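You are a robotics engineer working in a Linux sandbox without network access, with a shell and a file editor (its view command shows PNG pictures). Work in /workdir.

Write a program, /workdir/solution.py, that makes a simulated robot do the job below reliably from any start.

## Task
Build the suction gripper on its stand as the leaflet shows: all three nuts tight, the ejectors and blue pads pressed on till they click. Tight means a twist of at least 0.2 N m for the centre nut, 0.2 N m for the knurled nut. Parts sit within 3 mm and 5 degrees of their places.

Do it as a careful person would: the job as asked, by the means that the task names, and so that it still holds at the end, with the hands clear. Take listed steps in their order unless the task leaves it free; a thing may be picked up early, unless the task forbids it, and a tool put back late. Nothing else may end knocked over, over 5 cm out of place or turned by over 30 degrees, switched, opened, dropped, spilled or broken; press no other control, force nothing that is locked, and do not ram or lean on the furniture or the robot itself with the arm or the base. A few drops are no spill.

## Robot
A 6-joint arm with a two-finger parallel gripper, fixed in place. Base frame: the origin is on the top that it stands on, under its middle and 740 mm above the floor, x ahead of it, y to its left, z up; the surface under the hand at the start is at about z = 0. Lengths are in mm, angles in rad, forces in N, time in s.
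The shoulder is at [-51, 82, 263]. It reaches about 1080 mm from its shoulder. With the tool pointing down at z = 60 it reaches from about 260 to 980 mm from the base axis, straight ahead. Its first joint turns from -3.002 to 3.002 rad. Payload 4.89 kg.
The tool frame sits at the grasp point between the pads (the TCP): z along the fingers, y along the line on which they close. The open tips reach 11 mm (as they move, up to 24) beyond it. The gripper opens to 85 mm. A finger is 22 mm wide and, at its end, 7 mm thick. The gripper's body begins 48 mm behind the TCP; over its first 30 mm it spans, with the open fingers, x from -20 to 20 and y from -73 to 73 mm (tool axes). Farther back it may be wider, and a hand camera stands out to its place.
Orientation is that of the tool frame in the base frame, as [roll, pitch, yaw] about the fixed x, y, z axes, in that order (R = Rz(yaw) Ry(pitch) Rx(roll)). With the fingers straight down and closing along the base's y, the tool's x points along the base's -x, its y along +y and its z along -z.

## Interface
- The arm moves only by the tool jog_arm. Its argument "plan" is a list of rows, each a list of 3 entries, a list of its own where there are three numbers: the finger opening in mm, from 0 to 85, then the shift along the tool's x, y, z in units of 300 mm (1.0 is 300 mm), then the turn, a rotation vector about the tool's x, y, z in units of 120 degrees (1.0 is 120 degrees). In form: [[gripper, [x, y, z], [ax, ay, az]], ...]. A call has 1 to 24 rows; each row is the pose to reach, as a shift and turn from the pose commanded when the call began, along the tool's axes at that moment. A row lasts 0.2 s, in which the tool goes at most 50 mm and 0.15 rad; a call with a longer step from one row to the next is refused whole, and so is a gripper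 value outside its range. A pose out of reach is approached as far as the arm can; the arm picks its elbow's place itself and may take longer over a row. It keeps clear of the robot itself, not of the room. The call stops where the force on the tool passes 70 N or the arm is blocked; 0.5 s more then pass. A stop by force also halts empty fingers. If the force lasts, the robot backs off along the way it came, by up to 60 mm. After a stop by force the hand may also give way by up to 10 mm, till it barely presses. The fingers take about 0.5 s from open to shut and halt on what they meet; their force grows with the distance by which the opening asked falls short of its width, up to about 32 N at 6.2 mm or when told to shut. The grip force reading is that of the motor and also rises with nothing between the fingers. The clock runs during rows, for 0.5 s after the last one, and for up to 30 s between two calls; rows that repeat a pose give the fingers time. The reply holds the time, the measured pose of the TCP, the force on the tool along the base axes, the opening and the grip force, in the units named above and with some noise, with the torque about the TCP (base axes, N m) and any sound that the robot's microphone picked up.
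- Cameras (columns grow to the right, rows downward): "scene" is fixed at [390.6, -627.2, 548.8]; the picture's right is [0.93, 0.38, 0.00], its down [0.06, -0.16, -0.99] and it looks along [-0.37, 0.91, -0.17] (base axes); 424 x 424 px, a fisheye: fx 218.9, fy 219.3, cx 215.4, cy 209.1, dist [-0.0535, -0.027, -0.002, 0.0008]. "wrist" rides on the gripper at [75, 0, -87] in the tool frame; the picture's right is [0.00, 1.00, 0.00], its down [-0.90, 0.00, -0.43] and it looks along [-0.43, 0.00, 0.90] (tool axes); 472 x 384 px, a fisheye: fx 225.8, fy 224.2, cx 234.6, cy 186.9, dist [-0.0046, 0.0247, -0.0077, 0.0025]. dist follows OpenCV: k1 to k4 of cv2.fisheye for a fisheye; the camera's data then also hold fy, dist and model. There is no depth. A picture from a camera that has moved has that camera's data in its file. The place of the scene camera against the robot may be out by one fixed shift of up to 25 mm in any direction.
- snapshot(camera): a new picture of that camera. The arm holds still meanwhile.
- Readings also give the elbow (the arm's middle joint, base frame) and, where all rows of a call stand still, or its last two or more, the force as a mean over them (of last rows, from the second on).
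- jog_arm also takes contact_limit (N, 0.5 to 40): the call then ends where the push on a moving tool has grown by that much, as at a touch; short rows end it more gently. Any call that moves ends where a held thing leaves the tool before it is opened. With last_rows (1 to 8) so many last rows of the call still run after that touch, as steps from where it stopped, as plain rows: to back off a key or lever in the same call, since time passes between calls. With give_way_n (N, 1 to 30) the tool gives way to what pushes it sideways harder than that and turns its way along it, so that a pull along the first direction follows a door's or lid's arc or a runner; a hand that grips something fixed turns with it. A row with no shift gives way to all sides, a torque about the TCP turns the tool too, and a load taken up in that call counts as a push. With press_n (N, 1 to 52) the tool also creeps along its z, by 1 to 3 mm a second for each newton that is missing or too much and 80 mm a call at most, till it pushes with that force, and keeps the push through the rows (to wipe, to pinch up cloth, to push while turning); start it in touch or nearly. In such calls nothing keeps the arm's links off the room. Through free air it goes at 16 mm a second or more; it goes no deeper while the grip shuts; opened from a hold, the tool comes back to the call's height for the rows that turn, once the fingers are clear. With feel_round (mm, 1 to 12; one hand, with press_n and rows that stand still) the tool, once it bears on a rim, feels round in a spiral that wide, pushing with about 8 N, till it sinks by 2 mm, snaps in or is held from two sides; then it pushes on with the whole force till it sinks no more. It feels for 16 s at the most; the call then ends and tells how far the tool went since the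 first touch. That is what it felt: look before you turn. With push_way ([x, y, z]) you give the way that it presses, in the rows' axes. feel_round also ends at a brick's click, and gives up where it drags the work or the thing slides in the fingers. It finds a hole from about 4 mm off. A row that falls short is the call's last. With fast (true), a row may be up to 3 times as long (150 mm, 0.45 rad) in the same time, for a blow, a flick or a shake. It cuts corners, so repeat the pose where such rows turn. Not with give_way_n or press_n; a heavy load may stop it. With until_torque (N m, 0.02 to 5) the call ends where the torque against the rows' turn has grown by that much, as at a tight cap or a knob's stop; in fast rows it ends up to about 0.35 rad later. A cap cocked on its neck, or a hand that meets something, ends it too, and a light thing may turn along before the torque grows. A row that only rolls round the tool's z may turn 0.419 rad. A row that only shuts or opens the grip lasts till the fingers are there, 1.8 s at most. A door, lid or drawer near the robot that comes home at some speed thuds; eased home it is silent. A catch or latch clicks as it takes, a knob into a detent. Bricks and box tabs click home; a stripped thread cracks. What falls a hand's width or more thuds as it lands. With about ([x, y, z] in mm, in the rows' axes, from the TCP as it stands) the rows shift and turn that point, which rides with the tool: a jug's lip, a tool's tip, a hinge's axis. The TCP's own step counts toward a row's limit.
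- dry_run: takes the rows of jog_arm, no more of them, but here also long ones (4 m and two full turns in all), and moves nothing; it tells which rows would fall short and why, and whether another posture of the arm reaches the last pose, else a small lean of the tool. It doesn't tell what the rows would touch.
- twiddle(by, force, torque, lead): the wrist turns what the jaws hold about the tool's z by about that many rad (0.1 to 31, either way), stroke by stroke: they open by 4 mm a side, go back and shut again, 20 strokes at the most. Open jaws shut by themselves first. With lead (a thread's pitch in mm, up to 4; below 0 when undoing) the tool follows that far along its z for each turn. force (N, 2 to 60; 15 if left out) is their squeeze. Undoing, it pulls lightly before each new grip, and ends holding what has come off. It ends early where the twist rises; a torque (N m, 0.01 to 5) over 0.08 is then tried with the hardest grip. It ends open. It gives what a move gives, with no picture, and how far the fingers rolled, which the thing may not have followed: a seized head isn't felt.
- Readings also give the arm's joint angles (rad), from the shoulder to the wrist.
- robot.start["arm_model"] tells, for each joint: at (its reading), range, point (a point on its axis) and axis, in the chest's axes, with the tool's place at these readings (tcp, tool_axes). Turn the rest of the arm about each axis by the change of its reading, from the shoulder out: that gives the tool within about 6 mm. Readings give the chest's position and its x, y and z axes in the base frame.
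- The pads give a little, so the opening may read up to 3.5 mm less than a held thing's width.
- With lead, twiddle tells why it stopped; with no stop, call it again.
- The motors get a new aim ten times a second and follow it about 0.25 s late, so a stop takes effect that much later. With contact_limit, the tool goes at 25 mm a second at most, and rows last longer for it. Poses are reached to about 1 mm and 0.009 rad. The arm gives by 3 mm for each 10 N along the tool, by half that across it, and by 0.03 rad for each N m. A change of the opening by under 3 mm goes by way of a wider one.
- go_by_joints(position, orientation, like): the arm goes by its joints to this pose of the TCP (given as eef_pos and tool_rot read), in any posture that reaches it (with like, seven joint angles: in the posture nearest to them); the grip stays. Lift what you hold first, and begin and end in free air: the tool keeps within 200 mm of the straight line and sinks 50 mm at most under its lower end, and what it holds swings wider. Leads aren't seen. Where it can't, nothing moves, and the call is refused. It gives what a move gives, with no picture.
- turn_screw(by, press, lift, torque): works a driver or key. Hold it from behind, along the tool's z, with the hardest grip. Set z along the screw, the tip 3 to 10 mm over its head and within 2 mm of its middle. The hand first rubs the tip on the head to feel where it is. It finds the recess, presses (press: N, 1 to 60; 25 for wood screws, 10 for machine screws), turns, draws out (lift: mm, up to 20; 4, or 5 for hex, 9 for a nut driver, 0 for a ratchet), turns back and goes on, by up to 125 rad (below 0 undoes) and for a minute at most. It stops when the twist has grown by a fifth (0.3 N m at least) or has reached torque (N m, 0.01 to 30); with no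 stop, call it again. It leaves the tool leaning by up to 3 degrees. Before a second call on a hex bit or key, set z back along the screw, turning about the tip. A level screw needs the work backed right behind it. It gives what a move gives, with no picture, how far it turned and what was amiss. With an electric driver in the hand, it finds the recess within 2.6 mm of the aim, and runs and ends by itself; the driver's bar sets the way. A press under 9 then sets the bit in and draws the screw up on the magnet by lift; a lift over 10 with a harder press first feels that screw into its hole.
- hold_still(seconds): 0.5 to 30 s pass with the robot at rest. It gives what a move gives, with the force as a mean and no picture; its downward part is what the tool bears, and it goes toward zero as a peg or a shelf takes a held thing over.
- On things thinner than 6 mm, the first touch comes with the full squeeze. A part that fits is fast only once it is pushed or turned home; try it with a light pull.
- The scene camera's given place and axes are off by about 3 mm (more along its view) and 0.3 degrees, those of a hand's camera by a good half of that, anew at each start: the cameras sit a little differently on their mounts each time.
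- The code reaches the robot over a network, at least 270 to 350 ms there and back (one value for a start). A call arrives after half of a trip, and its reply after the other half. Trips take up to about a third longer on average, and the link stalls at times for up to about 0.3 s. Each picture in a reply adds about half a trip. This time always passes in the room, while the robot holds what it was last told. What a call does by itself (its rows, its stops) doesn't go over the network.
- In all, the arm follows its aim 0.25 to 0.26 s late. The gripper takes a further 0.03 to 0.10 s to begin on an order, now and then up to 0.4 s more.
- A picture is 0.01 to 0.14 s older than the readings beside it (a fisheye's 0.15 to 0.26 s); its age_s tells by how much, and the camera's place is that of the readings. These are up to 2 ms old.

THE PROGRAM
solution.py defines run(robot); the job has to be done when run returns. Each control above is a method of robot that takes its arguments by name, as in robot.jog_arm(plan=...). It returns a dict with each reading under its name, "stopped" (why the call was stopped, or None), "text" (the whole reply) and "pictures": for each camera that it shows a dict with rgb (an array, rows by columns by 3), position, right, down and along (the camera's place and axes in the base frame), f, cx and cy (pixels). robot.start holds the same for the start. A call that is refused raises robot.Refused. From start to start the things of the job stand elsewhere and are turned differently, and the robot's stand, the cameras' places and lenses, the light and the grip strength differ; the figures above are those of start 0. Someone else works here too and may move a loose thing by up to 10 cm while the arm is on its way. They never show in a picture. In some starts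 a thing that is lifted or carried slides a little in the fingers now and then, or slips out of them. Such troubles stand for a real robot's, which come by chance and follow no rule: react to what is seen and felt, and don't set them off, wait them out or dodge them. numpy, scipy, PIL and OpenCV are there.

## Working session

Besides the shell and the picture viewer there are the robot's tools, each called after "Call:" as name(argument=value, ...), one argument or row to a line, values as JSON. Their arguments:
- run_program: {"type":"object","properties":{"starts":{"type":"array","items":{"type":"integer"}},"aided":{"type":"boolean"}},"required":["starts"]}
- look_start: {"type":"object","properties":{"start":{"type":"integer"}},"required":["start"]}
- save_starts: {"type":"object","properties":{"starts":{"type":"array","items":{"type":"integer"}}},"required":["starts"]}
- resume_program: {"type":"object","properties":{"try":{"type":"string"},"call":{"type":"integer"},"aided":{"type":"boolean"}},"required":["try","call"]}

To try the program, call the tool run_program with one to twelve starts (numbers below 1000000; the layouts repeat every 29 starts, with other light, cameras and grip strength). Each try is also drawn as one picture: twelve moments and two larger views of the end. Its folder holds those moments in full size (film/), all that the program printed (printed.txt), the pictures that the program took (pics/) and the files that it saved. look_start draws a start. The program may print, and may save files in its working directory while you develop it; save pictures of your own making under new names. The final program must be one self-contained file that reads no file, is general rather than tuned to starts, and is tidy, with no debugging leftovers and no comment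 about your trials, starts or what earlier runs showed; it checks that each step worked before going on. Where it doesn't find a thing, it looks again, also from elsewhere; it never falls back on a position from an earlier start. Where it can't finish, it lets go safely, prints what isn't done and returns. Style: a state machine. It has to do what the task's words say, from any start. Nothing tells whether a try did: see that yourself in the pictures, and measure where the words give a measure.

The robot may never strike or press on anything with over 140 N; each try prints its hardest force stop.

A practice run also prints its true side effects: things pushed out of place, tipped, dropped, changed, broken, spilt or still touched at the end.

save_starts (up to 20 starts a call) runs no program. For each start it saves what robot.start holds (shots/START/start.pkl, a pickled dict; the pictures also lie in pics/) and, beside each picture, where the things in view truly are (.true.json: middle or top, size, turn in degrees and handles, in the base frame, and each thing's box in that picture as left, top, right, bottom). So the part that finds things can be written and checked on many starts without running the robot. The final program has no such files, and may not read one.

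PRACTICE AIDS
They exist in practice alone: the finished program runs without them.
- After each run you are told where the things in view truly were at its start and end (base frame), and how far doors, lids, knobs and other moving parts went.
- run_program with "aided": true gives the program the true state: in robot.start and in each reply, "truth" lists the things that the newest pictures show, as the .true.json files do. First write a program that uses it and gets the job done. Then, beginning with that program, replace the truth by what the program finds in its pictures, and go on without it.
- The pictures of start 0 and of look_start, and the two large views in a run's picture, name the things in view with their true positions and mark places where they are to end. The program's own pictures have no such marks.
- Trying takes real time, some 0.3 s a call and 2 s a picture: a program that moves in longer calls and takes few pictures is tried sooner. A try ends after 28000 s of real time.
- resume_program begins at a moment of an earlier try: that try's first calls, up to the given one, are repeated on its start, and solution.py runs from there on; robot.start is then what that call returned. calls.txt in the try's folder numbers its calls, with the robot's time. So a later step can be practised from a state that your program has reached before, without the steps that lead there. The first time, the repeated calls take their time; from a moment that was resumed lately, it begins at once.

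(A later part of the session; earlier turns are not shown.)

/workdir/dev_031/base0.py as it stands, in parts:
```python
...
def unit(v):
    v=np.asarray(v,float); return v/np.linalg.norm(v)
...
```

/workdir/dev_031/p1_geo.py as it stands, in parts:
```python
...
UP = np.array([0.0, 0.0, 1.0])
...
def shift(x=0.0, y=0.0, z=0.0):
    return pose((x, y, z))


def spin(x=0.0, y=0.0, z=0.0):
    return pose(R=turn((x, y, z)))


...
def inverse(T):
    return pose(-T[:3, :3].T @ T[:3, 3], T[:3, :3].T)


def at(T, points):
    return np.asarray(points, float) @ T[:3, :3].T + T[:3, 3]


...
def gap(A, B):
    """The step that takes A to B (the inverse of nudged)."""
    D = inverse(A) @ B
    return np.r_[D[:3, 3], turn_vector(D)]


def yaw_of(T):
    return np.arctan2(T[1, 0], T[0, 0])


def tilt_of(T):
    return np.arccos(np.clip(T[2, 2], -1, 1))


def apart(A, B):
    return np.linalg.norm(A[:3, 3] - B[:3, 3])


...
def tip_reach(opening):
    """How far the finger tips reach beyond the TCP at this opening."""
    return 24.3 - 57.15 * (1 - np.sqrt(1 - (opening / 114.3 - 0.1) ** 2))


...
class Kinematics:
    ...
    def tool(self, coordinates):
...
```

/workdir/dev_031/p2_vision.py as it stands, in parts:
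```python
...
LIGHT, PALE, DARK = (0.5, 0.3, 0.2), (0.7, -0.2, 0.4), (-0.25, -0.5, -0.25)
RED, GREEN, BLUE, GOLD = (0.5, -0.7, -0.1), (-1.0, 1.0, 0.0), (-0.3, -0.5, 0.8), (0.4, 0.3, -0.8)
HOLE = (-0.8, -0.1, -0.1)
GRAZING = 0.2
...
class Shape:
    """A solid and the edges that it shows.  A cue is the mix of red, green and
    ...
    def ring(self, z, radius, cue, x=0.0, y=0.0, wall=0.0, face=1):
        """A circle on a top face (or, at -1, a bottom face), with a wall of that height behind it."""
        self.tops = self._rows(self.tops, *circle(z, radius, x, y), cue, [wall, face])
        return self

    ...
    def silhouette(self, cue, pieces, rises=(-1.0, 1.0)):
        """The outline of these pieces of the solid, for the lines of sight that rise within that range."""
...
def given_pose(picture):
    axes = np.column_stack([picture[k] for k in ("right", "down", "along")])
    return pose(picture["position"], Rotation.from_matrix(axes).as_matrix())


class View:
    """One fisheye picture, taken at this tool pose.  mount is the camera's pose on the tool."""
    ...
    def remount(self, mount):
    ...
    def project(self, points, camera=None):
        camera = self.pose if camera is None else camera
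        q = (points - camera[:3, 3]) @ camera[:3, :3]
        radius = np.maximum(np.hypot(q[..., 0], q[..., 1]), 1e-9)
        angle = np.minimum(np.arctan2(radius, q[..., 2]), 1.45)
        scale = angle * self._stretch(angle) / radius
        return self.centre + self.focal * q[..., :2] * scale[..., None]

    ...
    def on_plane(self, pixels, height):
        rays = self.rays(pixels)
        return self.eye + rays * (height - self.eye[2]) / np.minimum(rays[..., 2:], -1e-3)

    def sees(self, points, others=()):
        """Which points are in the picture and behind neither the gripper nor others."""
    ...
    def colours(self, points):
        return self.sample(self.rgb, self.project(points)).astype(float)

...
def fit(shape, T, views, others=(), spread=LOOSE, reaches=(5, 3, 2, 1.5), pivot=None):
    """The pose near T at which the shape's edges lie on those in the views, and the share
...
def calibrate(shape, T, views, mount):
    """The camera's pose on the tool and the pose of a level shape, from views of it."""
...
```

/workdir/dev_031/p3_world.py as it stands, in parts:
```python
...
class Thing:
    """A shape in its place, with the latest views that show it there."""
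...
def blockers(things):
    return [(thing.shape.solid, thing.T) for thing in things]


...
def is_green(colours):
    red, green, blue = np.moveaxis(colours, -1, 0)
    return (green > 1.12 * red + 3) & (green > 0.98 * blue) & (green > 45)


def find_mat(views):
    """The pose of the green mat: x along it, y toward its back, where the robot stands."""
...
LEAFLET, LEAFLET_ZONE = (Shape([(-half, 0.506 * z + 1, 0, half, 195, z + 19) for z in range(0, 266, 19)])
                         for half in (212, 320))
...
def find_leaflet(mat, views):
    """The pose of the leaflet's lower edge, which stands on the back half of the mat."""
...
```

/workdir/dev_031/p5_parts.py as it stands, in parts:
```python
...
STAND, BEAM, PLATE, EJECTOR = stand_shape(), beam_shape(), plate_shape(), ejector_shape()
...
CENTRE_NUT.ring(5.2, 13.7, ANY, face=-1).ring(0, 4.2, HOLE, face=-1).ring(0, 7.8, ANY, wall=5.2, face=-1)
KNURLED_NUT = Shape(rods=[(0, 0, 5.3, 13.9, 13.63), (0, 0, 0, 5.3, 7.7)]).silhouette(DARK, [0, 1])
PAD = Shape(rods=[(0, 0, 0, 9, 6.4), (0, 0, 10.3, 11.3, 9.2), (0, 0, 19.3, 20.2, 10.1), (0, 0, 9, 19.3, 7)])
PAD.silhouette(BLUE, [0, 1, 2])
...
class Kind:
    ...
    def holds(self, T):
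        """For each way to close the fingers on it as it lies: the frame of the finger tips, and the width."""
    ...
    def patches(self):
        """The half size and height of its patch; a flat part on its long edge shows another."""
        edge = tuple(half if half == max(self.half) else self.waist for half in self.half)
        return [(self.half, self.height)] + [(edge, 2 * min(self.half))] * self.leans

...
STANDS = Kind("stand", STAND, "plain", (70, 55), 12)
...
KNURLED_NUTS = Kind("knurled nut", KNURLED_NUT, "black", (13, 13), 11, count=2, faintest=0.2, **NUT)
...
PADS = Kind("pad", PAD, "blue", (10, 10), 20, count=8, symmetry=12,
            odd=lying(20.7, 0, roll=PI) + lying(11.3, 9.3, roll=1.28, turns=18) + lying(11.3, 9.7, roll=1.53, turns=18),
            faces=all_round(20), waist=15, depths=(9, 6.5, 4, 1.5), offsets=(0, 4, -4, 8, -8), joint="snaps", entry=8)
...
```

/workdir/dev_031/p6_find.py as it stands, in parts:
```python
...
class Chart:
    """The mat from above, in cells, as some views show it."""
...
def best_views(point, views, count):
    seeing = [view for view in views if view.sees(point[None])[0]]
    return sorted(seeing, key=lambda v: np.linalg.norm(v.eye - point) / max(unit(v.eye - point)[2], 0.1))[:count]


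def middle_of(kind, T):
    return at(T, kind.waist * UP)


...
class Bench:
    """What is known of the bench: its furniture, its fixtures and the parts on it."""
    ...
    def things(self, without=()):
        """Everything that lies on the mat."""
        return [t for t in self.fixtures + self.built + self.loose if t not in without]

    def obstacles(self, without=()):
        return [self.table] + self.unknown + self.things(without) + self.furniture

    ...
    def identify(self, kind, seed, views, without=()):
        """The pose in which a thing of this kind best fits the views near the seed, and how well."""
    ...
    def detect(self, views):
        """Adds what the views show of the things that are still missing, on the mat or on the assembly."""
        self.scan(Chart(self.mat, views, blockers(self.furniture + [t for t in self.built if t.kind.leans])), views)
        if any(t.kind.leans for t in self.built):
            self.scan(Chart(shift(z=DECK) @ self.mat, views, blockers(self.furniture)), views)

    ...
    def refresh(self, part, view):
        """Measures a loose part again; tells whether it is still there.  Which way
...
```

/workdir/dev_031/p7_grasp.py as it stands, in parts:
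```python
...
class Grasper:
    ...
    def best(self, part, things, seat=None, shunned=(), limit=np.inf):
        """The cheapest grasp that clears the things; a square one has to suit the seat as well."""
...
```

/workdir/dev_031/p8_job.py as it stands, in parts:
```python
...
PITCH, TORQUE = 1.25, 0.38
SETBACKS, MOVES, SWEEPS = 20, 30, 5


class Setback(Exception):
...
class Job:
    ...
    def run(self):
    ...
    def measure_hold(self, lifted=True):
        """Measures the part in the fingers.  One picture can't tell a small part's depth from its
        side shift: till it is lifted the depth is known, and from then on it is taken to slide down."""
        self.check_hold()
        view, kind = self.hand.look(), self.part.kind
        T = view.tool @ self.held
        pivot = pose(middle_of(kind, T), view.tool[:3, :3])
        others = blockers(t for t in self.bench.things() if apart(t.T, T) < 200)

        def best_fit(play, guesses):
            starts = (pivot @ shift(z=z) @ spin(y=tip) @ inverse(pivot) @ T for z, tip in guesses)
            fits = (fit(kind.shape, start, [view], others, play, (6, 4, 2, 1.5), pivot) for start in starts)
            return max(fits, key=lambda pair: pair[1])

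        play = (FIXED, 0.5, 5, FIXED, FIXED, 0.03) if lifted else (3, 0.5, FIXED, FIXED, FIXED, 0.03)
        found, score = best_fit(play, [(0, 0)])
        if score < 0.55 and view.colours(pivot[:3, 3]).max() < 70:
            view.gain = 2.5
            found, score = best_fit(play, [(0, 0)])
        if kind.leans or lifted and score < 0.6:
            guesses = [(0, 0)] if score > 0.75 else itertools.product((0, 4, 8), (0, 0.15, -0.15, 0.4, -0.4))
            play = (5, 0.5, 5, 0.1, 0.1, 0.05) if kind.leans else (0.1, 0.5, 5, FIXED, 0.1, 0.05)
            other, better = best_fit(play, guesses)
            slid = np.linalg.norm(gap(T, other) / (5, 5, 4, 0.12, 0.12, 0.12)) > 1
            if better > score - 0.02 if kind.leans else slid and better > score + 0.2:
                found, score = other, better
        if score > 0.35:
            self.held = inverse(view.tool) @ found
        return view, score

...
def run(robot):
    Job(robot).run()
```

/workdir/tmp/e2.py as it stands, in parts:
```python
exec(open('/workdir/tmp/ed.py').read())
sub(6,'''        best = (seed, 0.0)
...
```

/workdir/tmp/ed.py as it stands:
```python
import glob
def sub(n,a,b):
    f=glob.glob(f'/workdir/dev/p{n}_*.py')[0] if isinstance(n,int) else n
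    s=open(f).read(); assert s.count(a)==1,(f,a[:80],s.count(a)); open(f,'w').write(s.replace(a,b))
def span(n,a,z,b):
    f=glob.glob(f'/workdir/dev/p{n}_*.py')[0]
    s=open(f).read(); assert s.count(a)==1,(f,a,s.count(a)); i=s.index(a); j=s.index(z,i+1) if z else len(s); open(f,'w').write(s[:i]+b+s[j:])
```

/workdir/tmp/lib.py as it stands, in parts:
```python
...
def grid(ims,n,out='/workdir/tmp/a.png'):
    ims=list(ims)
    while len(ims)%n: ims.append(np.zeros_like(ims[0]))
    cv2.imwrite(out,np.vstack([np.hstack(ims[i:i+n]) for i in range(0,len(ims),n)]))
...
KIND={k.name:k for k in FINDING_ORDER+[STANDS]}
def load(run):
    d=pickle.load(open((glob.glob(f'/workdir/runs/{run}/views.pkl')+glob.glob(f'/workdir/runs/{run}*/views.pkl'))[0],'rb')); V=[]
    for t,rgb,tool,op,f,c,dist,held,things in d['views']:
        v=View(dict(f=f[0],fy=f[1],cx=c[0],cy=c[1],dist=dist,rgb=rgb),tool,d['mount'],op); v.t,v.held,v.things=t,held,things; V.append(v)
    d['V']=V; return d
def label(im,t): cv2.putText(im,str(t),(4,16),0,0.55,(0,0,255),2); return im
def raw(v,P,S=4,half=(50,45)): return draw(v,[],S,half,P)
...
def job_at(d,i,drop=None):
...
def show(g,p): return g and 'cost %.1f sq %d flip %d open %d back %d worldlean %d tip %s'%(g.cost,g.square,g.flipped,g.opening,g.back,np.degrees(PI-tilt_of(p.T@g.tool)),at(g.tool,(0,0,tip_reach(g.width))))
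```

```bash
cd /workdir && export OMP_NUM_THREADS=1 && nproc && cat >> tmp/lib.py <<'E'
def load2(run):
    """views of a clean run from its pics; the survey is redone"""
    R=f'/workdir/runs/{run}'; times={int(l.split()[0]):float(l.split()[1]) for l in open(R+'/calls.txt')}; times[0]=0; V=[]
    for f in sorted(glob.glob(R+'/pics/*_wrist.json'),key=lambda f:int(f.split('/')[-1].split('_')[0])):
        p=json.load(open(f)); p['rgb']=cv2.imread(f[:-4]+'png')[:,:,::-1].copy(); v=View(p,given_pose(p)@inverse(NOM),NOM,85); v.n=int(f.split('/')[-1].split('_')[0]); V.append(v)
    snaps=[0]+[float(l.split()[1]) for l in open(R+'/calls.txt') if 'snapshot' in l]
    for v,t in zip(V,snaps): v.t=t
    c=f'/workdir/tmp/{run}.pkl'
    if not os.path.exists(c):
        mat=find_mat(V[:3])[0]; b=Bench(mat); L=find_leaflet(mat,[V[3]])[0]
        t0=float(open(R+'/printed.txt').read().split()[0]); S=[v for v in V[4:] if v.t<=t0+0.5]; views,close=S[:-6],S[-6:]
        L=find_leaflet(mat,best_views(L[:3,3],views,5))[0]; b.furniture.append(Thing(LEAFLET,L))
        chart,tries=Chart(mat,views,blockers(b.furniture)),[]
        for seed in itertools.islice(chart.patches(STANDS.paint,STANDS.height,STANDS.half,0),6): tries+=[b.identify(STANDS,seed,[v]) for v in best_views(seed[:3,3],views,2)]
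        T=max(tries,key=lambda p:p[1])[0]; mount,T,share=calibrate(STAND,T,close+best_views(at(T,40*UP),views,4),NOM)
        for v in V: v.remount(mount)
        b.fixtures.append(Thing(STAND,T,STANDS)); b.detect(S)
        pickle.dump(dict(mat=mat,leaflet=L,mount=mount,things=[(t.kind.name,t.T) for t in b.things()+b.doubts],n=len(b.things())),open(c,'wb'))
    d=pickle.load(open(c,'rb'))
    for v in V: v.remount(d['mount']); v.things=d['things'][:d['n']]
    d['V']=V; s=f"/workdir/shots/{run.split('start')[1]}/start.pkl"
    if os.path.exists(s): d['start']=pickle.load(open(s,'rb'))
    return d
def during(d,a,b): return [v for v in d['V'] if a<=v.t<=b]
def sheet(views,n=4,S=0.7): grid([label(cv2.resize(v.rgb[:,:,::-1].copy(),None,fx=S,fy=S,interpolation=cv2.INTER_AREA if S<1 else cv2.INTER_CUBIC),'%.0f'%v.t) for v in views],n)
E
cat > tmp/t.py <<'E'
exec(open('/workdir/tmp/lib.py').read())
for r in sys.argv[1:]:
    d=load2(r); print(r,len(d['V']),[(n,np.round(T[:3,3]).tolist()) for n,T in d['things'] if not KIND[n].faces], d['mat'][:3,3],np.degrees(yaw_of(d['mat'])),d['leaflet'][:3,3])
E
python tmp/t.py 031_start298 031_start303 031_start318 & python tmp/t.py 031_start309 031_start315; wait
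cat > tmp/t.py <<'E'
exec(open('/workdir/tmp/lib.py').read())
d=load2('031_start298'); vs=during(d,160,212)[::2][:8]+during(d,455,476)[-4:]
for v in vs: print(v.t,v.tool[:3,3])
sheet(vs)
E
python tmp/t.py
```

```text
1
031_start309 163 [('stand', [548.0, 229.0, 0.0]), ('plate rack', [307.0, 17.0, 0.0]), ('pad tray', [760.0, 462.0, -0.0]), ('beam rest', [667.0, 110.0, -0.0])] [477.38 300.58   0.1 ] 45.055910028255894 [460.53 438.68   0.05]
031_start315 240 [('stand', [477.0, 229.0, 0.0]), ('pad tray', [689.0, 461.0, -0.0]), ('beam rest', [599.0, 106.0, -0.0])] [411.36 301.46   0.02] 45.002765516718796 [352.43 372.18   0.24]
031_start298 146 [('stand', [225.0, 451.0, -0.0]), ('plate rack', [205.0, 130.0, -0.0]), ('pad tray', [210.0, 765.0, -0.0]), ('beam rest', [393.0, 451.0, 0.0])] [123.93 446.     0.01] 89.79179650693949 [ 54.88 452.7   -0.22]
031_start303 164 [('stand', [547.0, 229.0, 0.0]), ('plate rack', [306.0, 17.0, 0.0]), ('pad tray', [760.0, 462.0, -0.0]), ('beam rest', [666.0, 110.0, -0.0])] [476.3  294.24  -0.04] 44.908884809634664 [388.6  376.79   0.08]
031_start318 198 [('stand', [513.0, 193.0, -0.0]), ('plate rack', [272.0, -20.0, 0.0]), ('pad tray', [725.0, 426.0, 0.0])] [447.13 274.4    0.09] 45.0670721024243 [343.8  284.34  -0.07]
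160.2 [225.76 570.79  29.32]
165.9 [109.48 590.54  69.29]
170.3 [109.4  371.38  69.06]
175.2 [ 71.54 731.98  69.21]
178.3 [ 92.   791.16  68.08]
181.4 [  9.59 731.64  71.88]
189.5 [331.68 249.43  70.01]
199.0 [ 28.22 789.41  72.99]
462.2 [406.85 337.03 133.83]
464.4 [384.17 375.02 139.95]
472.6 [362.33 454.73 173.45]
475.5 [325.72 456.21 174.09]
```

View /workdir/tmp/a.png

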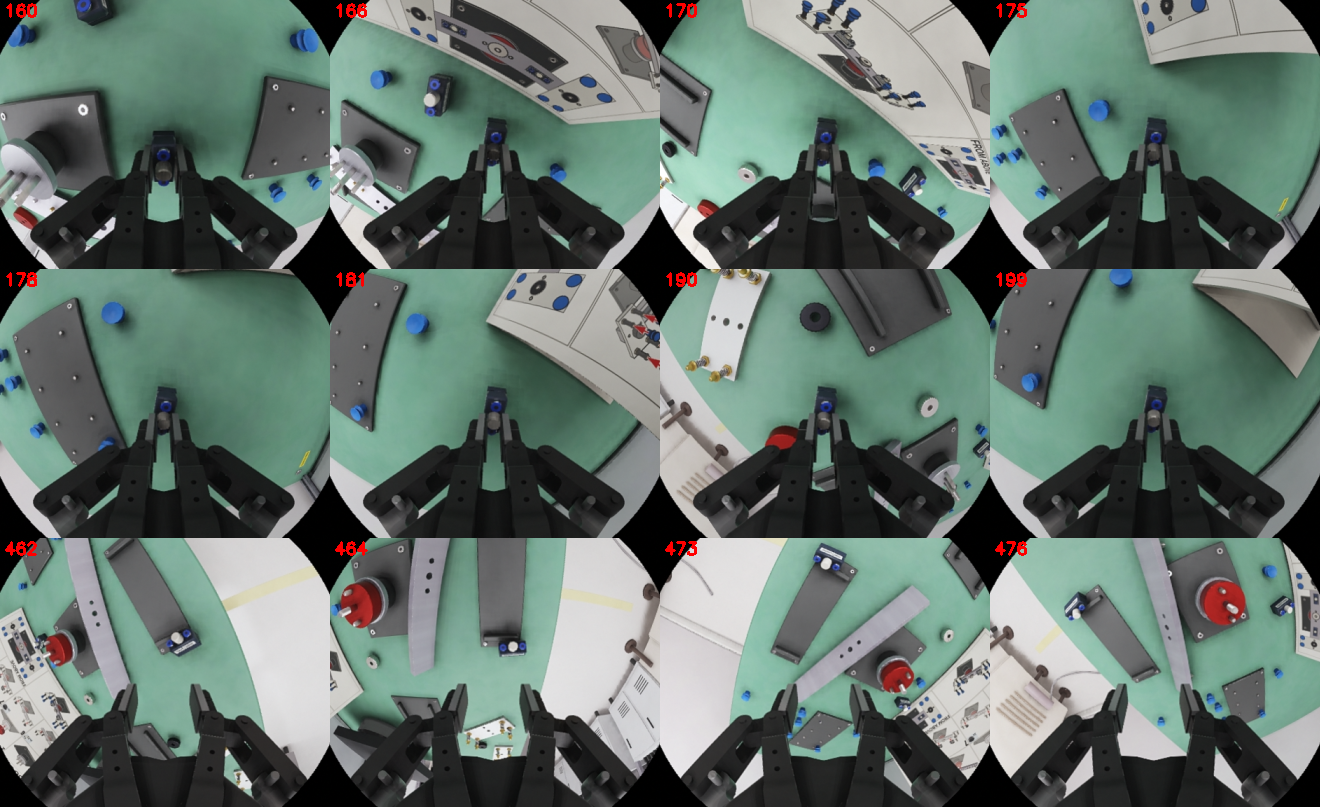

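```bash
cd /workdir && export OMP_NUM_THREADS=1 && awk '$2>900 && $2<945' runs/031_start309/calls.txt | tr '\n' ';'; echo; grep -ahE "slipped|nowhere" runs/02[6-9]*/printed.txt runs/03*/printed.txt | sed 's/.*the \(.*\) \(slipped\|is nowhere\).*/\1 \2/' | sort | uniq -c; cat > tmp/t.py <<'E'
exec(open('/workdir/tmp/lib.py').read())
d=load2('031_start309'); vs=during(d,900,945)
for v in vs: print(v.t,v.tool[:3,3])
d=load2('031_start315'); ws=during(d,690,770)
for v in ws: print(v.t,v.tool[:3,3])
sheet(vs[:8]+ws[:8])
E
python tmp/t.py
```

```text
310 901.1 s jog_arm;311 902.7 s jog_arm;312 903.1 s snapshot;313 907.7 s jog_arm;314 909.8 s go_by_joints;315 914.1 s jog_arm;316 914.5 s snapshot;317 915.7 s jog_arm;318 920.0 s jog_arm;319 921.3 s jog_arm;320 921.6 s snapshot;321 923.7 s jog_arm;322 927.3 s jog_arm;323 928.7 s jog_arm;324 930.2 s jog_arm;325 934.2 s jog_arm;326 934.5 s snapshot;327 939.5 s jog_arm;328 943.4 s jog_arm;329 943.7 s snapshot;
      1 centre nut is nowhere
      7 centre nut slipped
      9 cross beam slipped
     14 ejector slipped
      1 flange adapter is nowhere
      7 flange adapter slipped
      2 knurled nut is nowhere
     16 knurled nut slipped
      1 pad is nowhere
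      2 pad plate is nowhere
     48 pad plate slipped
     44 pad slipped
903.1 [ 356.66 -166.72   81.24]
914.5 [ 356.43 -166.88   75.09]
921.6 [ 356.41 -167.85   26.93]
934.5 [525.03 -93.13 174.55]
943.7 [ 529.7  -106.52  171.54]
690.8 [561.59 315.01 158.88]
695.0 [364.02 -79.79 174.39]
698.0 [ 342.17 -110.34  180.27]
703.5 [320.01 231.35  73.12]
711.3 [338.25 272.41  63.56]
719.4 [326.07 242.99  28.66]
726.4 [387.39 141.88 159.33]
736.4 [390.35 141.85 139.6 ]
754.0 [392.54 141.9  138.58]
756.4 [392.43 141.65 138.27]
764.5 [392.   144.57 138.27]
769.4 [392.4  145.67 191.77]
```

View /workdir/tmp/a.png

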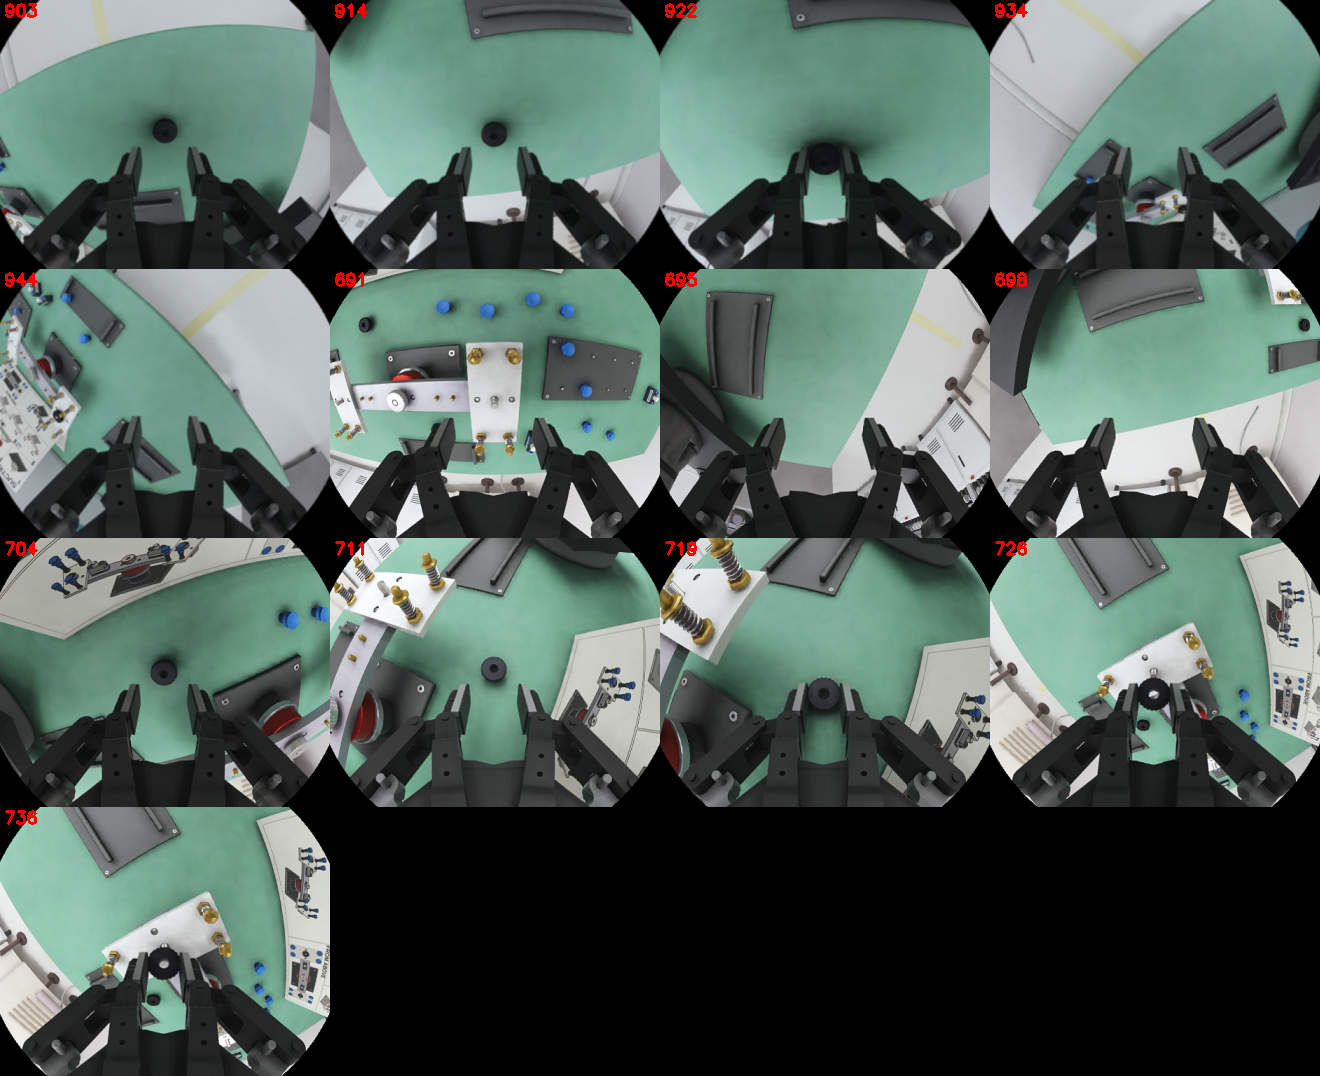

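```bash
cd /workdir && export OMP_NUM_THREADS=1 && cat > tmp/t.py <<'E'
exec(open('/workdir/tmp/lib.py').read())
d=load2('031_start315'); ims=[]
vs=during(d,283,316)+during(d,700,740)+during(d,838,880)+during(d,1397,1480)
for v in vs:
    z=v.tool[2,3]
    P=at(v.tool,(0,0,20)) if z<35 or z>125 else v.on_plane(v.project(at(v.tool,(0,0,z-8))),8)
    if 35<z<125:
        Q=at(v.tool,(0,0,20))
        if v.colours(Q[None]).max()<60 and v.colours(at(v.tool,(6,0,20))[None]).max()<60: P=Q
    im=raw(v,P,2,(40,40)); im=(255*(im/255.)**0.55).astype(np.uint8); ims.append(label(im,'%.0f z%.0f'%(v.t,z)))
grid(ims,8)
E
python tmp/t.py
```

```text
(no output)
```

View /workdir/tmp/a.png

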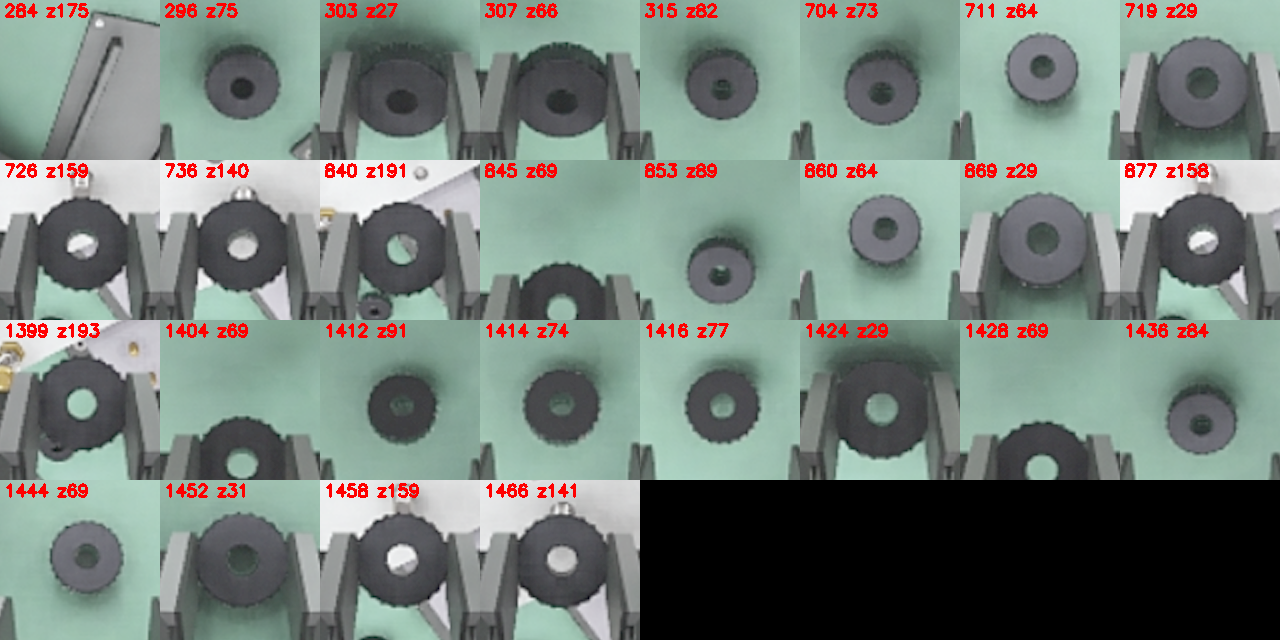

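```bash
cd /workdir && export OMP_NUM_THREADS=1 && cat > tmp/t.py <<'E'
exec(open('/workdir/tmp/lib.py').read())
for r in '306 314 316 293 317 296 310'.split(): load2('031_start'+r)
E
time python tmp/t.py
cat > tmp/kn.py <<'E'
exec(open('/workdir/tmp/lib.py').read())
TRUE={306:[(379,-41),(265,-196)],303:[(174,54),(543,-32)],314:[(572,-43),(474,-50)],316:[(387,140),(507,358)],318:[(382,89),(448,41)],293:[(355,249),(398,89)],298:[(293,169),(350,28)],309:[(372,116),(262,-196)],317:[(368,174),(336,102)],296:[(437,-36)],315:[(298,151),(560,166),(326,243)]}
data=[]
for s,ps in TRUE.items():
    d=load2(f'031_start{s}')
    for p in ps:
        T0=shift(*p,0); far=0
        for v in d['V'][4:]:
            r=np.linalg.norm(v.eye-T0[:3,3])
            if r>420 or unit(v.eye-T0[:3,3])[2]<0.55 or v.sees(at(T0,KNURLED_NUT.skin)).mean()<0.95 or v.tool[2,3]<45: continue
            T,sc=fit(KNURLED_NUT,T0,[v],(),(4,4,FIXED,FIXED,FIXED,0.15),(6,4,2,1.5))
            if sc>0.55 and apart(T,T0)<5 and v.colours(at(T,[(8,0,14),(-8,0,14),(0,8,14),(0,-8,14)])).max()<110 and (r<250 or far<3): data.append((s,v,T)); far+=r>=250
for s,v,T in data: v._slopes=None
pickle.dump(data,open('/workdir/tmp/kn.pkl','wb')); print(len(data))
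E
python tmp/kn.py
```

```text
122
real	1m38.201s
user	1m36.027s
sys	0m1.783s
```

```bash
cd /workdir && export OMP_NUM_THREADS=1 && cat > tmp/kn2.py <<'E'
exec(open('/workdir/tmp/lib.py').read())
data=pickle.load(open('/workdir/tmp/kn.pkl','rb'))
def model(r=None,g=1.5,n=1,R=13.63):
    s=Shape(rods=[(0,0,5.3,13.9,R),(0,0,0,5.3,7.7)]).silhouette(DARK,[0,1])
    for _ in range(n if r else 0): s.ring(13.9,r,(-g,0,-g)).ring(0,r,(-g,0,-g),face=-1)
    return s
near=[x for x in data if np.linalg.norm(x[1].eye-x[2][:3,3])<200]; far=[x for x in data if np.linalg.norm(x[1].eye-x[2][:3,3])>=200][::2]
print(len(near),len(far))
for name,m in [('old',model()),('4.2',model(4.2)),('4.0',model(4.0)),('4.0x2',model(4.0,1.5,2))]:
  for tag,D in (('near',near),('far',far)):
    o=[]
    for s,v,T in D:
        T1,a=fit(m,T,[v],(),KNURLED_NUTS.spread,(3,2,1.5)); mid=middle_of(KNURLED_NUTS,T1); b=[]
        for G in KNURLED_NUTS.odd[:1]+KNURLED_NUTS.odd[-12:]:
            P=middle_of(KNURLED_NUTS,G); b.append(fit(m,shift(*v.on_plane(v.project(mid),P[2])-P)@G,[v],(),KNURLED_NUTS.spread,(4,2.5,1.5))[1])
        o.append((a,a-max(b[1:]),a-b[0]))
    o=np.array(o); print(name,tag,'score',np.percentile(o[:,0],[0,10,50]),'over lean',np.percentile(o[:,1],[0,10,50]),'over upside',np.percentile(o[:,2],[0,10,50]),flush=True)
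E
time python tmp/kn2.py
```

```text
41 41
old near score [0.58 0.89 0.97] over lean [-0.15 -0.08  0.  ] over upside [0.08 0.17 0.38]
old far score [0.57 0.81 1.  ] over lean [-0.09 -0.04  0.  ] over upside [-0.01  0.    0.  ]
4.2 near score [0.7  0.84 0.95] over lean [-0.04  0.07  0.13] over upside [0.21 0.26 0.41]
4.2 far score [0.5  0.79 0.99] over lean [-0.06  0.04  0.13] over upside [-0.03  0.04  0.15]
4.0 near score [0.61 0.75 0.94] over lean [-0.06 -0.    0.12] over upside [0.17 0.21 0.4 ]
4.0 far score [0.5  0.79 0.99] over lean [-0.07  0.06  0.12] over upside [-0.03  0.04  0.15]
4.0x2 near score [0.6  0.67 0.93] over lean [-0.09 -0.01  0.22] over upside [0.07 0.16 0.43]
4.0x2 far score [0.42 0.82 0.99] over lean [-0.14  0.07  0.22] over upside [-0.04  0.04  0.22]
real	0m20.593s
user	0m20.310s
sys	0m0.180s
```

```bash
cd /workdir && export OMP_NUM_THREADS=1 && sed -i "s/^for name,m in .*/for name,m in [('4.3',model(4.3)),('4.4',model(4.4)),('4.5',model(4.5)),('4.35 g2.5',model(4.35,2.5)),('4.35 R13.75',model(4.35,R=13.75)),('4.35 R13.5',model(4.35,R=13.5))]:/" tmp/kn2.py && python tmp/kn2.py; cat tmp/st.py
```

```text
41 41
4.3 near score [0.71 0.85 0.95] over lean [0.02 0.08 0.15] over upside [0.21 0.29 0.42]
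4.3 far score [0.51 0.79 0.98] over lean [-0.08  0.04  0.13] over upside [-0.03  0.02  0.14]
4.4 near score [0.71 0.86 0.94] over lean [0.02 0.07 0.14] over upside [0.2  0.27 0.4 ]
4.4 far score [0.5  0.78 0.96] over lean [-0.08  0.04  0.13] over upside [-0.02  0.04  0.13]
4.5 near score [0.7  0.86 0.93] over lean [0.   0.1  0.15] over upside [0.17 0.25 0.4 ]
4.5 far score [0.49 0.77 0.94] over lean [-0.1   0.02  0.14] over upside [-0.01  0.02  0.14]
4.35 g2.5 near score [0.71 0.86 0.94] over lean [0.01 0.07 0.14] over upside [0.2  0.28 0.41]
4.35 g2.5 far score [0.5  0.79 0.96] over lean [-0.06  0.03  0.13] over upside [-0.04  0.04  0.13]
4.35 R13.75 near score [0.69 0.88 0.94] over lean [0.09 0.12 0.18] over upside [0.01 0.19 0.35]
4.35 R13.75 far score [0.48 0.8  0.98] over lean [-0.1   0.04  0.14] over upside [-0.05  0.03  0.13]
4.35 R13.5 near score [0.64 0.76 0.89] over lean [-0.07  0.02  0.09] over upside [0.13 0.28 0.43]
4.35 R13.5 far score [0.49 0.78 0.96] over lean [-0.08  0.02  0.13] over upside [-0.02  0.05  0.14]
# replay of the seat checks:  st.py RUN...
import re
exec(open('/workdir/tmp/lib.py').read())
for run in sys.argv[1:]:
    d=load(run); V=d['V']; L=open(f'/workdir/runs/{run}/log.txt').read().splitlines(); looks=[]; n=0; res=[]
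    for k,l in enumerate(L):
        m=re.search(r' look (\d+)',l)
        if m: looks.append(int(m.group(1))); continue
        if l.split()[1]=='height':
            J=job_at(d,looks[-1]); seat=J.seats[n]; J.seat=seat; q=[V[i] for i in looks[-3:]]
            near=[t for t in J.bench.things() if t.kind is seat.kind and apart(t.T,seat.goal)<8]
            if not near: print('??',run,l); continue
            seat.part=near[0]
            old=l.split()[2]; used=[]
            if old!='None' and len(looks)>1 and len(looks)!=3: q=q[-1:]
            def nxt(*a):
                used.append(1); return q.pop(0) if q else None
            J.hand.look=nxt; J.look_at=nxt; t0=time.process_time()
            T=J.seen_at_seat()
            if T is None or not seat.lined_up(T) or old=='None' or abs(gap(seat.goal,T)[2]-float(old))>0.7 or len(used)>1:
                tr=[(t['centre'],t['tilt']) for t in d['truths'][looks[-1]] if np.linalg.norm(np.array(t['centre'])-seat.goal[:3,3])<70 and t['name'].rstrip(' 0123456789').endswith(seat.kind.name)]
                print(run,looks[-1],seat.kind.name,'old',old[:5],'new',None if T is None else (gap(seat.goal,T)[:3],round(np.degrees(tilt_of(T))),middle_of(seat.kind,T)),len(used),tr[:2],'%.1f s'%(time.process_time()-t0),flush=True)
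            res.append(1)
        if l.endswith(' is on'): n+=1
        if l.split()[1]!='reply': looks=[]
    print(run,len(res))
```

```bash
cd /workdir && export OMP_NUM_THREADS=1 && cat > tmp/e1.py <<'E'
exec(open('/workdir/tmp/ed.py').read())
sub(5,'''KNURLED_NUT = Shape(rods=[(0, 0, 5.3, 13.9, 13.63), (0, 0, 0, 5.3, 7.7)]).silhouette(DARK, [0, 1])
''','''KNURLED_NUT = Shape(rods=[(0, 0, 5.3, 13.9, 13.7), (0, 0, 0, 5.3, 7.7)]).silhouette(DARK, [0, 1])
KNURLED_NUT.ring(13.9, 4.35, FAINT_HOLE).ring(0, 4.35, FAINT_HOLE, face=-1)
''')
sub(2,'''HOLE = (-0.8, -0.1, -0.1)''','''HOLE, FAINT_HOLE = (-0.8, -0.1, -0.1), (-1.5, 0.0, -1.5)''')
sub(8,'''(0, 0.15, -0.15, 0.4, -0.4))''','''TIPS)''')
sub(8,'''SETBACKS, MOVES, SWEEPS = 20, 30, 5
''','''SETBACKS, MOVES, SWEEPS = 20, 30, 5
TIPS = (0, 0.15, -0.15, 0.4, -0.4, 0.7, -0.7)       # by how much a part may have tipped in the fingers
''')
E
python tmp/e1.py; cat >> tmp/lib.py <<'E'
def built_to(J,n):
    b=J.bench
    for s in J.seats[:n]:
        s.done=True; s.part=Thing(s.kind.shape,s.T,s.kind); b.built.append(s.part)
    J.seat=J.seats[n]
E
cat > tmp/t.py <<'E'
exec(open('/workdir/tmp/lib.py').read())
d=load2('031_start315'); J=job_at(d,20); b=J.bench; b.loose=[]
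W={round(v.t):v for v in d['V']}
for seq in ([315,704,711],[853,860],[1412,1414,1416],[1436,1444]):
    v=W[seq[0]]; P=v.on_plane(v.project(at(v.tool,(0,0,(v.tool[2,3]-8)/-v.tool[2,2]))),8)
    for off in ((0,0,0),(7,0,0),(0,-7,0)):
        p=Thing(KNURLED_NUT,shift(*P*(1,1,0)+off),KNURLED_NUTS); b.loose=[p]
        print([(t,b.refresh(p,W[t]),np.round(p.T[:3,3]).tolist(),round(np.degrees(tilt_of(p.T)))) for t in seq])
J.part=p; J.check_hold=lambda:None; b.loose=[]
for seq in ([303,307],[719,726,736],[869,877],[1452,1458]):
    fr,w=KNURLED_NUTS.holds(np.eye(4))[0]; J.held=inverse(fr@shift(z=4.5-tip_reach(w)))
    for t in seq:
        W[t].opening=26; W[t].remount(d['mount']); J.hand.look=lambda:W[t]; s=J.measure_hold(t!=seq[0])[1]; print(t,round(s,2),middle_of(KNURLED_NUTS,J.held),round(180-np.degrees(tilt_of(J.held))),'tool lean',round(180-np.degrees(tilt_of(W[t].tool))))
d=load2('031_start298')
for v in during(d,164,206)[1::2]:
    g=at(shift(*v.tool[:2,3]),EJECTOR.skin)*(1,1,0); v.opening=18; v.remount(d['mount']); g=g[v.sees(g,[(EJECTOR.solid,shift(*v.tool[:2,3],40)@spin(z=yaw_of(v.tool)))])]; c=v.colours(g); print(v.t,len(g),np.percentile(c,[10,50],axis=0).tolist(),is_green(c).mean().round(2))
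d=load2('031_start303'); J=job_at(d,20); b=J.bench; built_to(J,16); p=Thing(PAD,shift(912,615,0),PADS); b.loose=[p]
for without in ([],b.built,b.built+b.fixtures,b.built+b.fixtures+b.furniture):
    print(show(J.grasper.best(p,[t for t in b.obstacles([p]) if t not in without]),p))
E
python tmp/t.py 2>&1 | cut -c1-200
```

```text
[(315, True, [320.0, 230.0, 0.0], 0), (704, True, [318.0, 225.0, 5.0], 41), (711, True, [318.0, 226.0, 5.0], 41)]
[(315, True, [320.0, 230.0, 0.0], 0), (704, True, [318.0, 225.0, 5.0], 41), (711, True, [318.0, 226.0, 5.0], 41)]
[(315, True, [320.0, 230.0, 0.0], 0), (704, True, [318.0, 225.0, 5.0], 41), (711, True, [318.0, 226.0, 5.0], 41)]
[(853, True, [322.0, 220.0, 0.0], 0), (860, True, [323.0, 222.0, 0.0], 0)]
[(853, True, [322.0, 220.0, 0.0], 0), (860, True, [323.0, 222.0, 0.0], 0)]
[(853, True, [322.0, 220.0, 0.0], 0), (860, True, [323.0, 222.0, 0.0], 0)]
[(1412, True, [320.0, 229.0, 0.0], 0), (1414, True, [320.0, 228.0, 0.0], 0), (1416, True, [320.0, 228.0, 0.0], 0)]
[(1412, True, [320.0, 229.0, 0.0], 0), (1414, True, [320.0, 228.0, 0.0], 0), (1416, True, [320.0, 228.0, 0.0], 0)]
[(1412, True, [320.0, 229.0, 0.0], 0), (1414, True, [320.0, 228.0, 0.0], 0), (1416, True, [320.0, 228.0, 0.0], 0)]
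[(1436, True, [320.0, 229.0, 0.0], 0), (1444, True, [320.0, 231.0, 0.0], 0)]
[(1436, True, [320.0, 229.0, 0.0], 0), (1444, True, [320.0, 231.0, 0.0], 0)]
[(1436, True, [320.0, 229.0, 0.0], 0), (1444, True, [320.0, 231.0, 0.0], 0)]
303 0.73 [-3.2  -0.14 19.23] 0 tool lean 0
307 0.65 [-3.2  -0.16 19.3 ] 0 tool lean 0
719 0.52 [-0.76 -0.12 19.23] 0 tool lean 42
726 0.73 [-3.01 -0.05 23.14] 3 tool lean 0
736 0.72 [-3.01 -0.02 22.6 ] 3 tool lean 0
869 0.44 [ 0.62 -0.24 19.23] 0 tool lean 41
877 0.49 [ 0.62 -0.47 19.9 ] 0 tool lean 0
1452 0.48 [ 0.69 -0.03 19.23] 0 tool lean 31
1458 0.75 [-2.1  -0.17 24.7 ] 60 tool lean 0
165.9 75 [[24.8, 32.8, 31.4], [33.0, 47.0, 41.0]] 0.45
170.3 80 [[34.9, 40.9, 41.0], [51.0, 58.0, 64.0]] 0.49
175.2 97 [[33.0, 40.0, 46.0], [55.0, 83.0, 70.0]] 0.61
178.3 95 [[33.0, 41.0, 47.0], [53.0, 80.0, 67.0]] 0.62
181.4 97 [[39.0, 46.2, 54.6], [56.0, 83.0, 70.0]] 0.69
189.5 99 [[33.0, 43.0, 48.0], [49.0, 66.0, 63.0]] 0.54
199.0 97 [[35.0, 44.0, 51.0], [67.0, 98.0, 83.0]] 0.69
203.4 96 [[41.0, 52.0, 60.0], [78.0, 117.5, 99.0]] 0.67
None
cost 4.7 sq 0 flip 0 open 32 back 48 worldlean 38 tip [3.54 2.04 9.95]
cost 4.7 sq 0 flip 0 open 32 back 48 worldlean 38 tip [3.54 2.04 9.95]
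cost 4.7 sq 0 flip 0 open 32 back 48 worldlean 38 tip [3.54 2.04 9.95]
```

```bash
cd /workdir && export OMP_NUM_THREADS=1 && cat > tmp/t.py <<'E'
exec(open('/workdir/tmp/lib.py').read())
d=load2('031_start315'); J=job_at(d,20); b=J.bench; b.loose=[]; print(d['mount'][:3,3],np.degrees(gap(NOM,d['mount'])[3:]))
W={round(v.t):v for v in d['V']}; play=(4,4,FIXED,FIXED,FIXED,0.15); T0=shift(320,230,0); ims=[]
for vs in ([315],[704],[711],[704,315],[711,704,315]):
    views=[W[i] for i in vs]
    T,s=fit(KNURLED_NUT,T0,views,(),play,(6,4,2,1.5)); o,s2=b.identify(KNURLED_NUTS,T0,views); T3,s3=fit(KNURLED_NUT,T0,views,(),(4,4,4,FIXED,FIXED,.1),(6,4,2,1.5))
    print(vs,T[:3,3],round(s,2),'|',o[:3,3],round(np.degrees(tilt_of(o))),round(s2,2),'| free z',T3[:3,3],round(s3,2),views[0].eye)
d=load2('031_start318'); vs=during(d,1569,1720); print([round(v.t) for v in vs])
sheet(vs[:4]+vs[-16:-4:1],4)
E
python tmp/t.py 2>&1 | cut -c1-250
```

```text
[ 72.64   0.56 -87.59] [0.42 0.   0.13]
[315] [319.54 230.47   0.  ] 0.87 | [319.54 230.47   0.  ] 0 0.87 | free z [320.09 230.54   1.17] 0.92 [392.1  235.93 169.33]
[704] [320.65 229.39   0.  ] 0.88 | [320.66 229.39   0.  ] 0 0.88 | free z [320.35 230.48   2.14] 0.93 [295.44 299.68 160.74]
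[711] [320.43 230.86   0.  ] 0.97 | [320.43 230.86   0.  ] 0 0.97 | free z [320.75 231.63   2.51] 0.95 [338.98 276.15 177.29]
[704, 315] [319.9  230.25   0.  ] 0.54 | [316.87 225.87   5.08] 41 0.73 | free z [320.4  230.49   2.02] 0.93 [295.44 299.68 160.74]
[711, 704, 315] [320.21 230.63   0.  ] 0.65 | [317.32 225.65   5.08] 41 0.69 | free z [320.49 230.75   2.02] 0.86 [338.98 276.15 177.29]
[1578, 1587, 1590, 1600, 1612, 1615, 1617, 1622, 1629, 1632, 1635, 1639, 1644, 1647, 1650, 1655, 1660, 1664, 1672, 1676, 1684, 1692, 1700, 1708, 1709, 1711, 1719]
```

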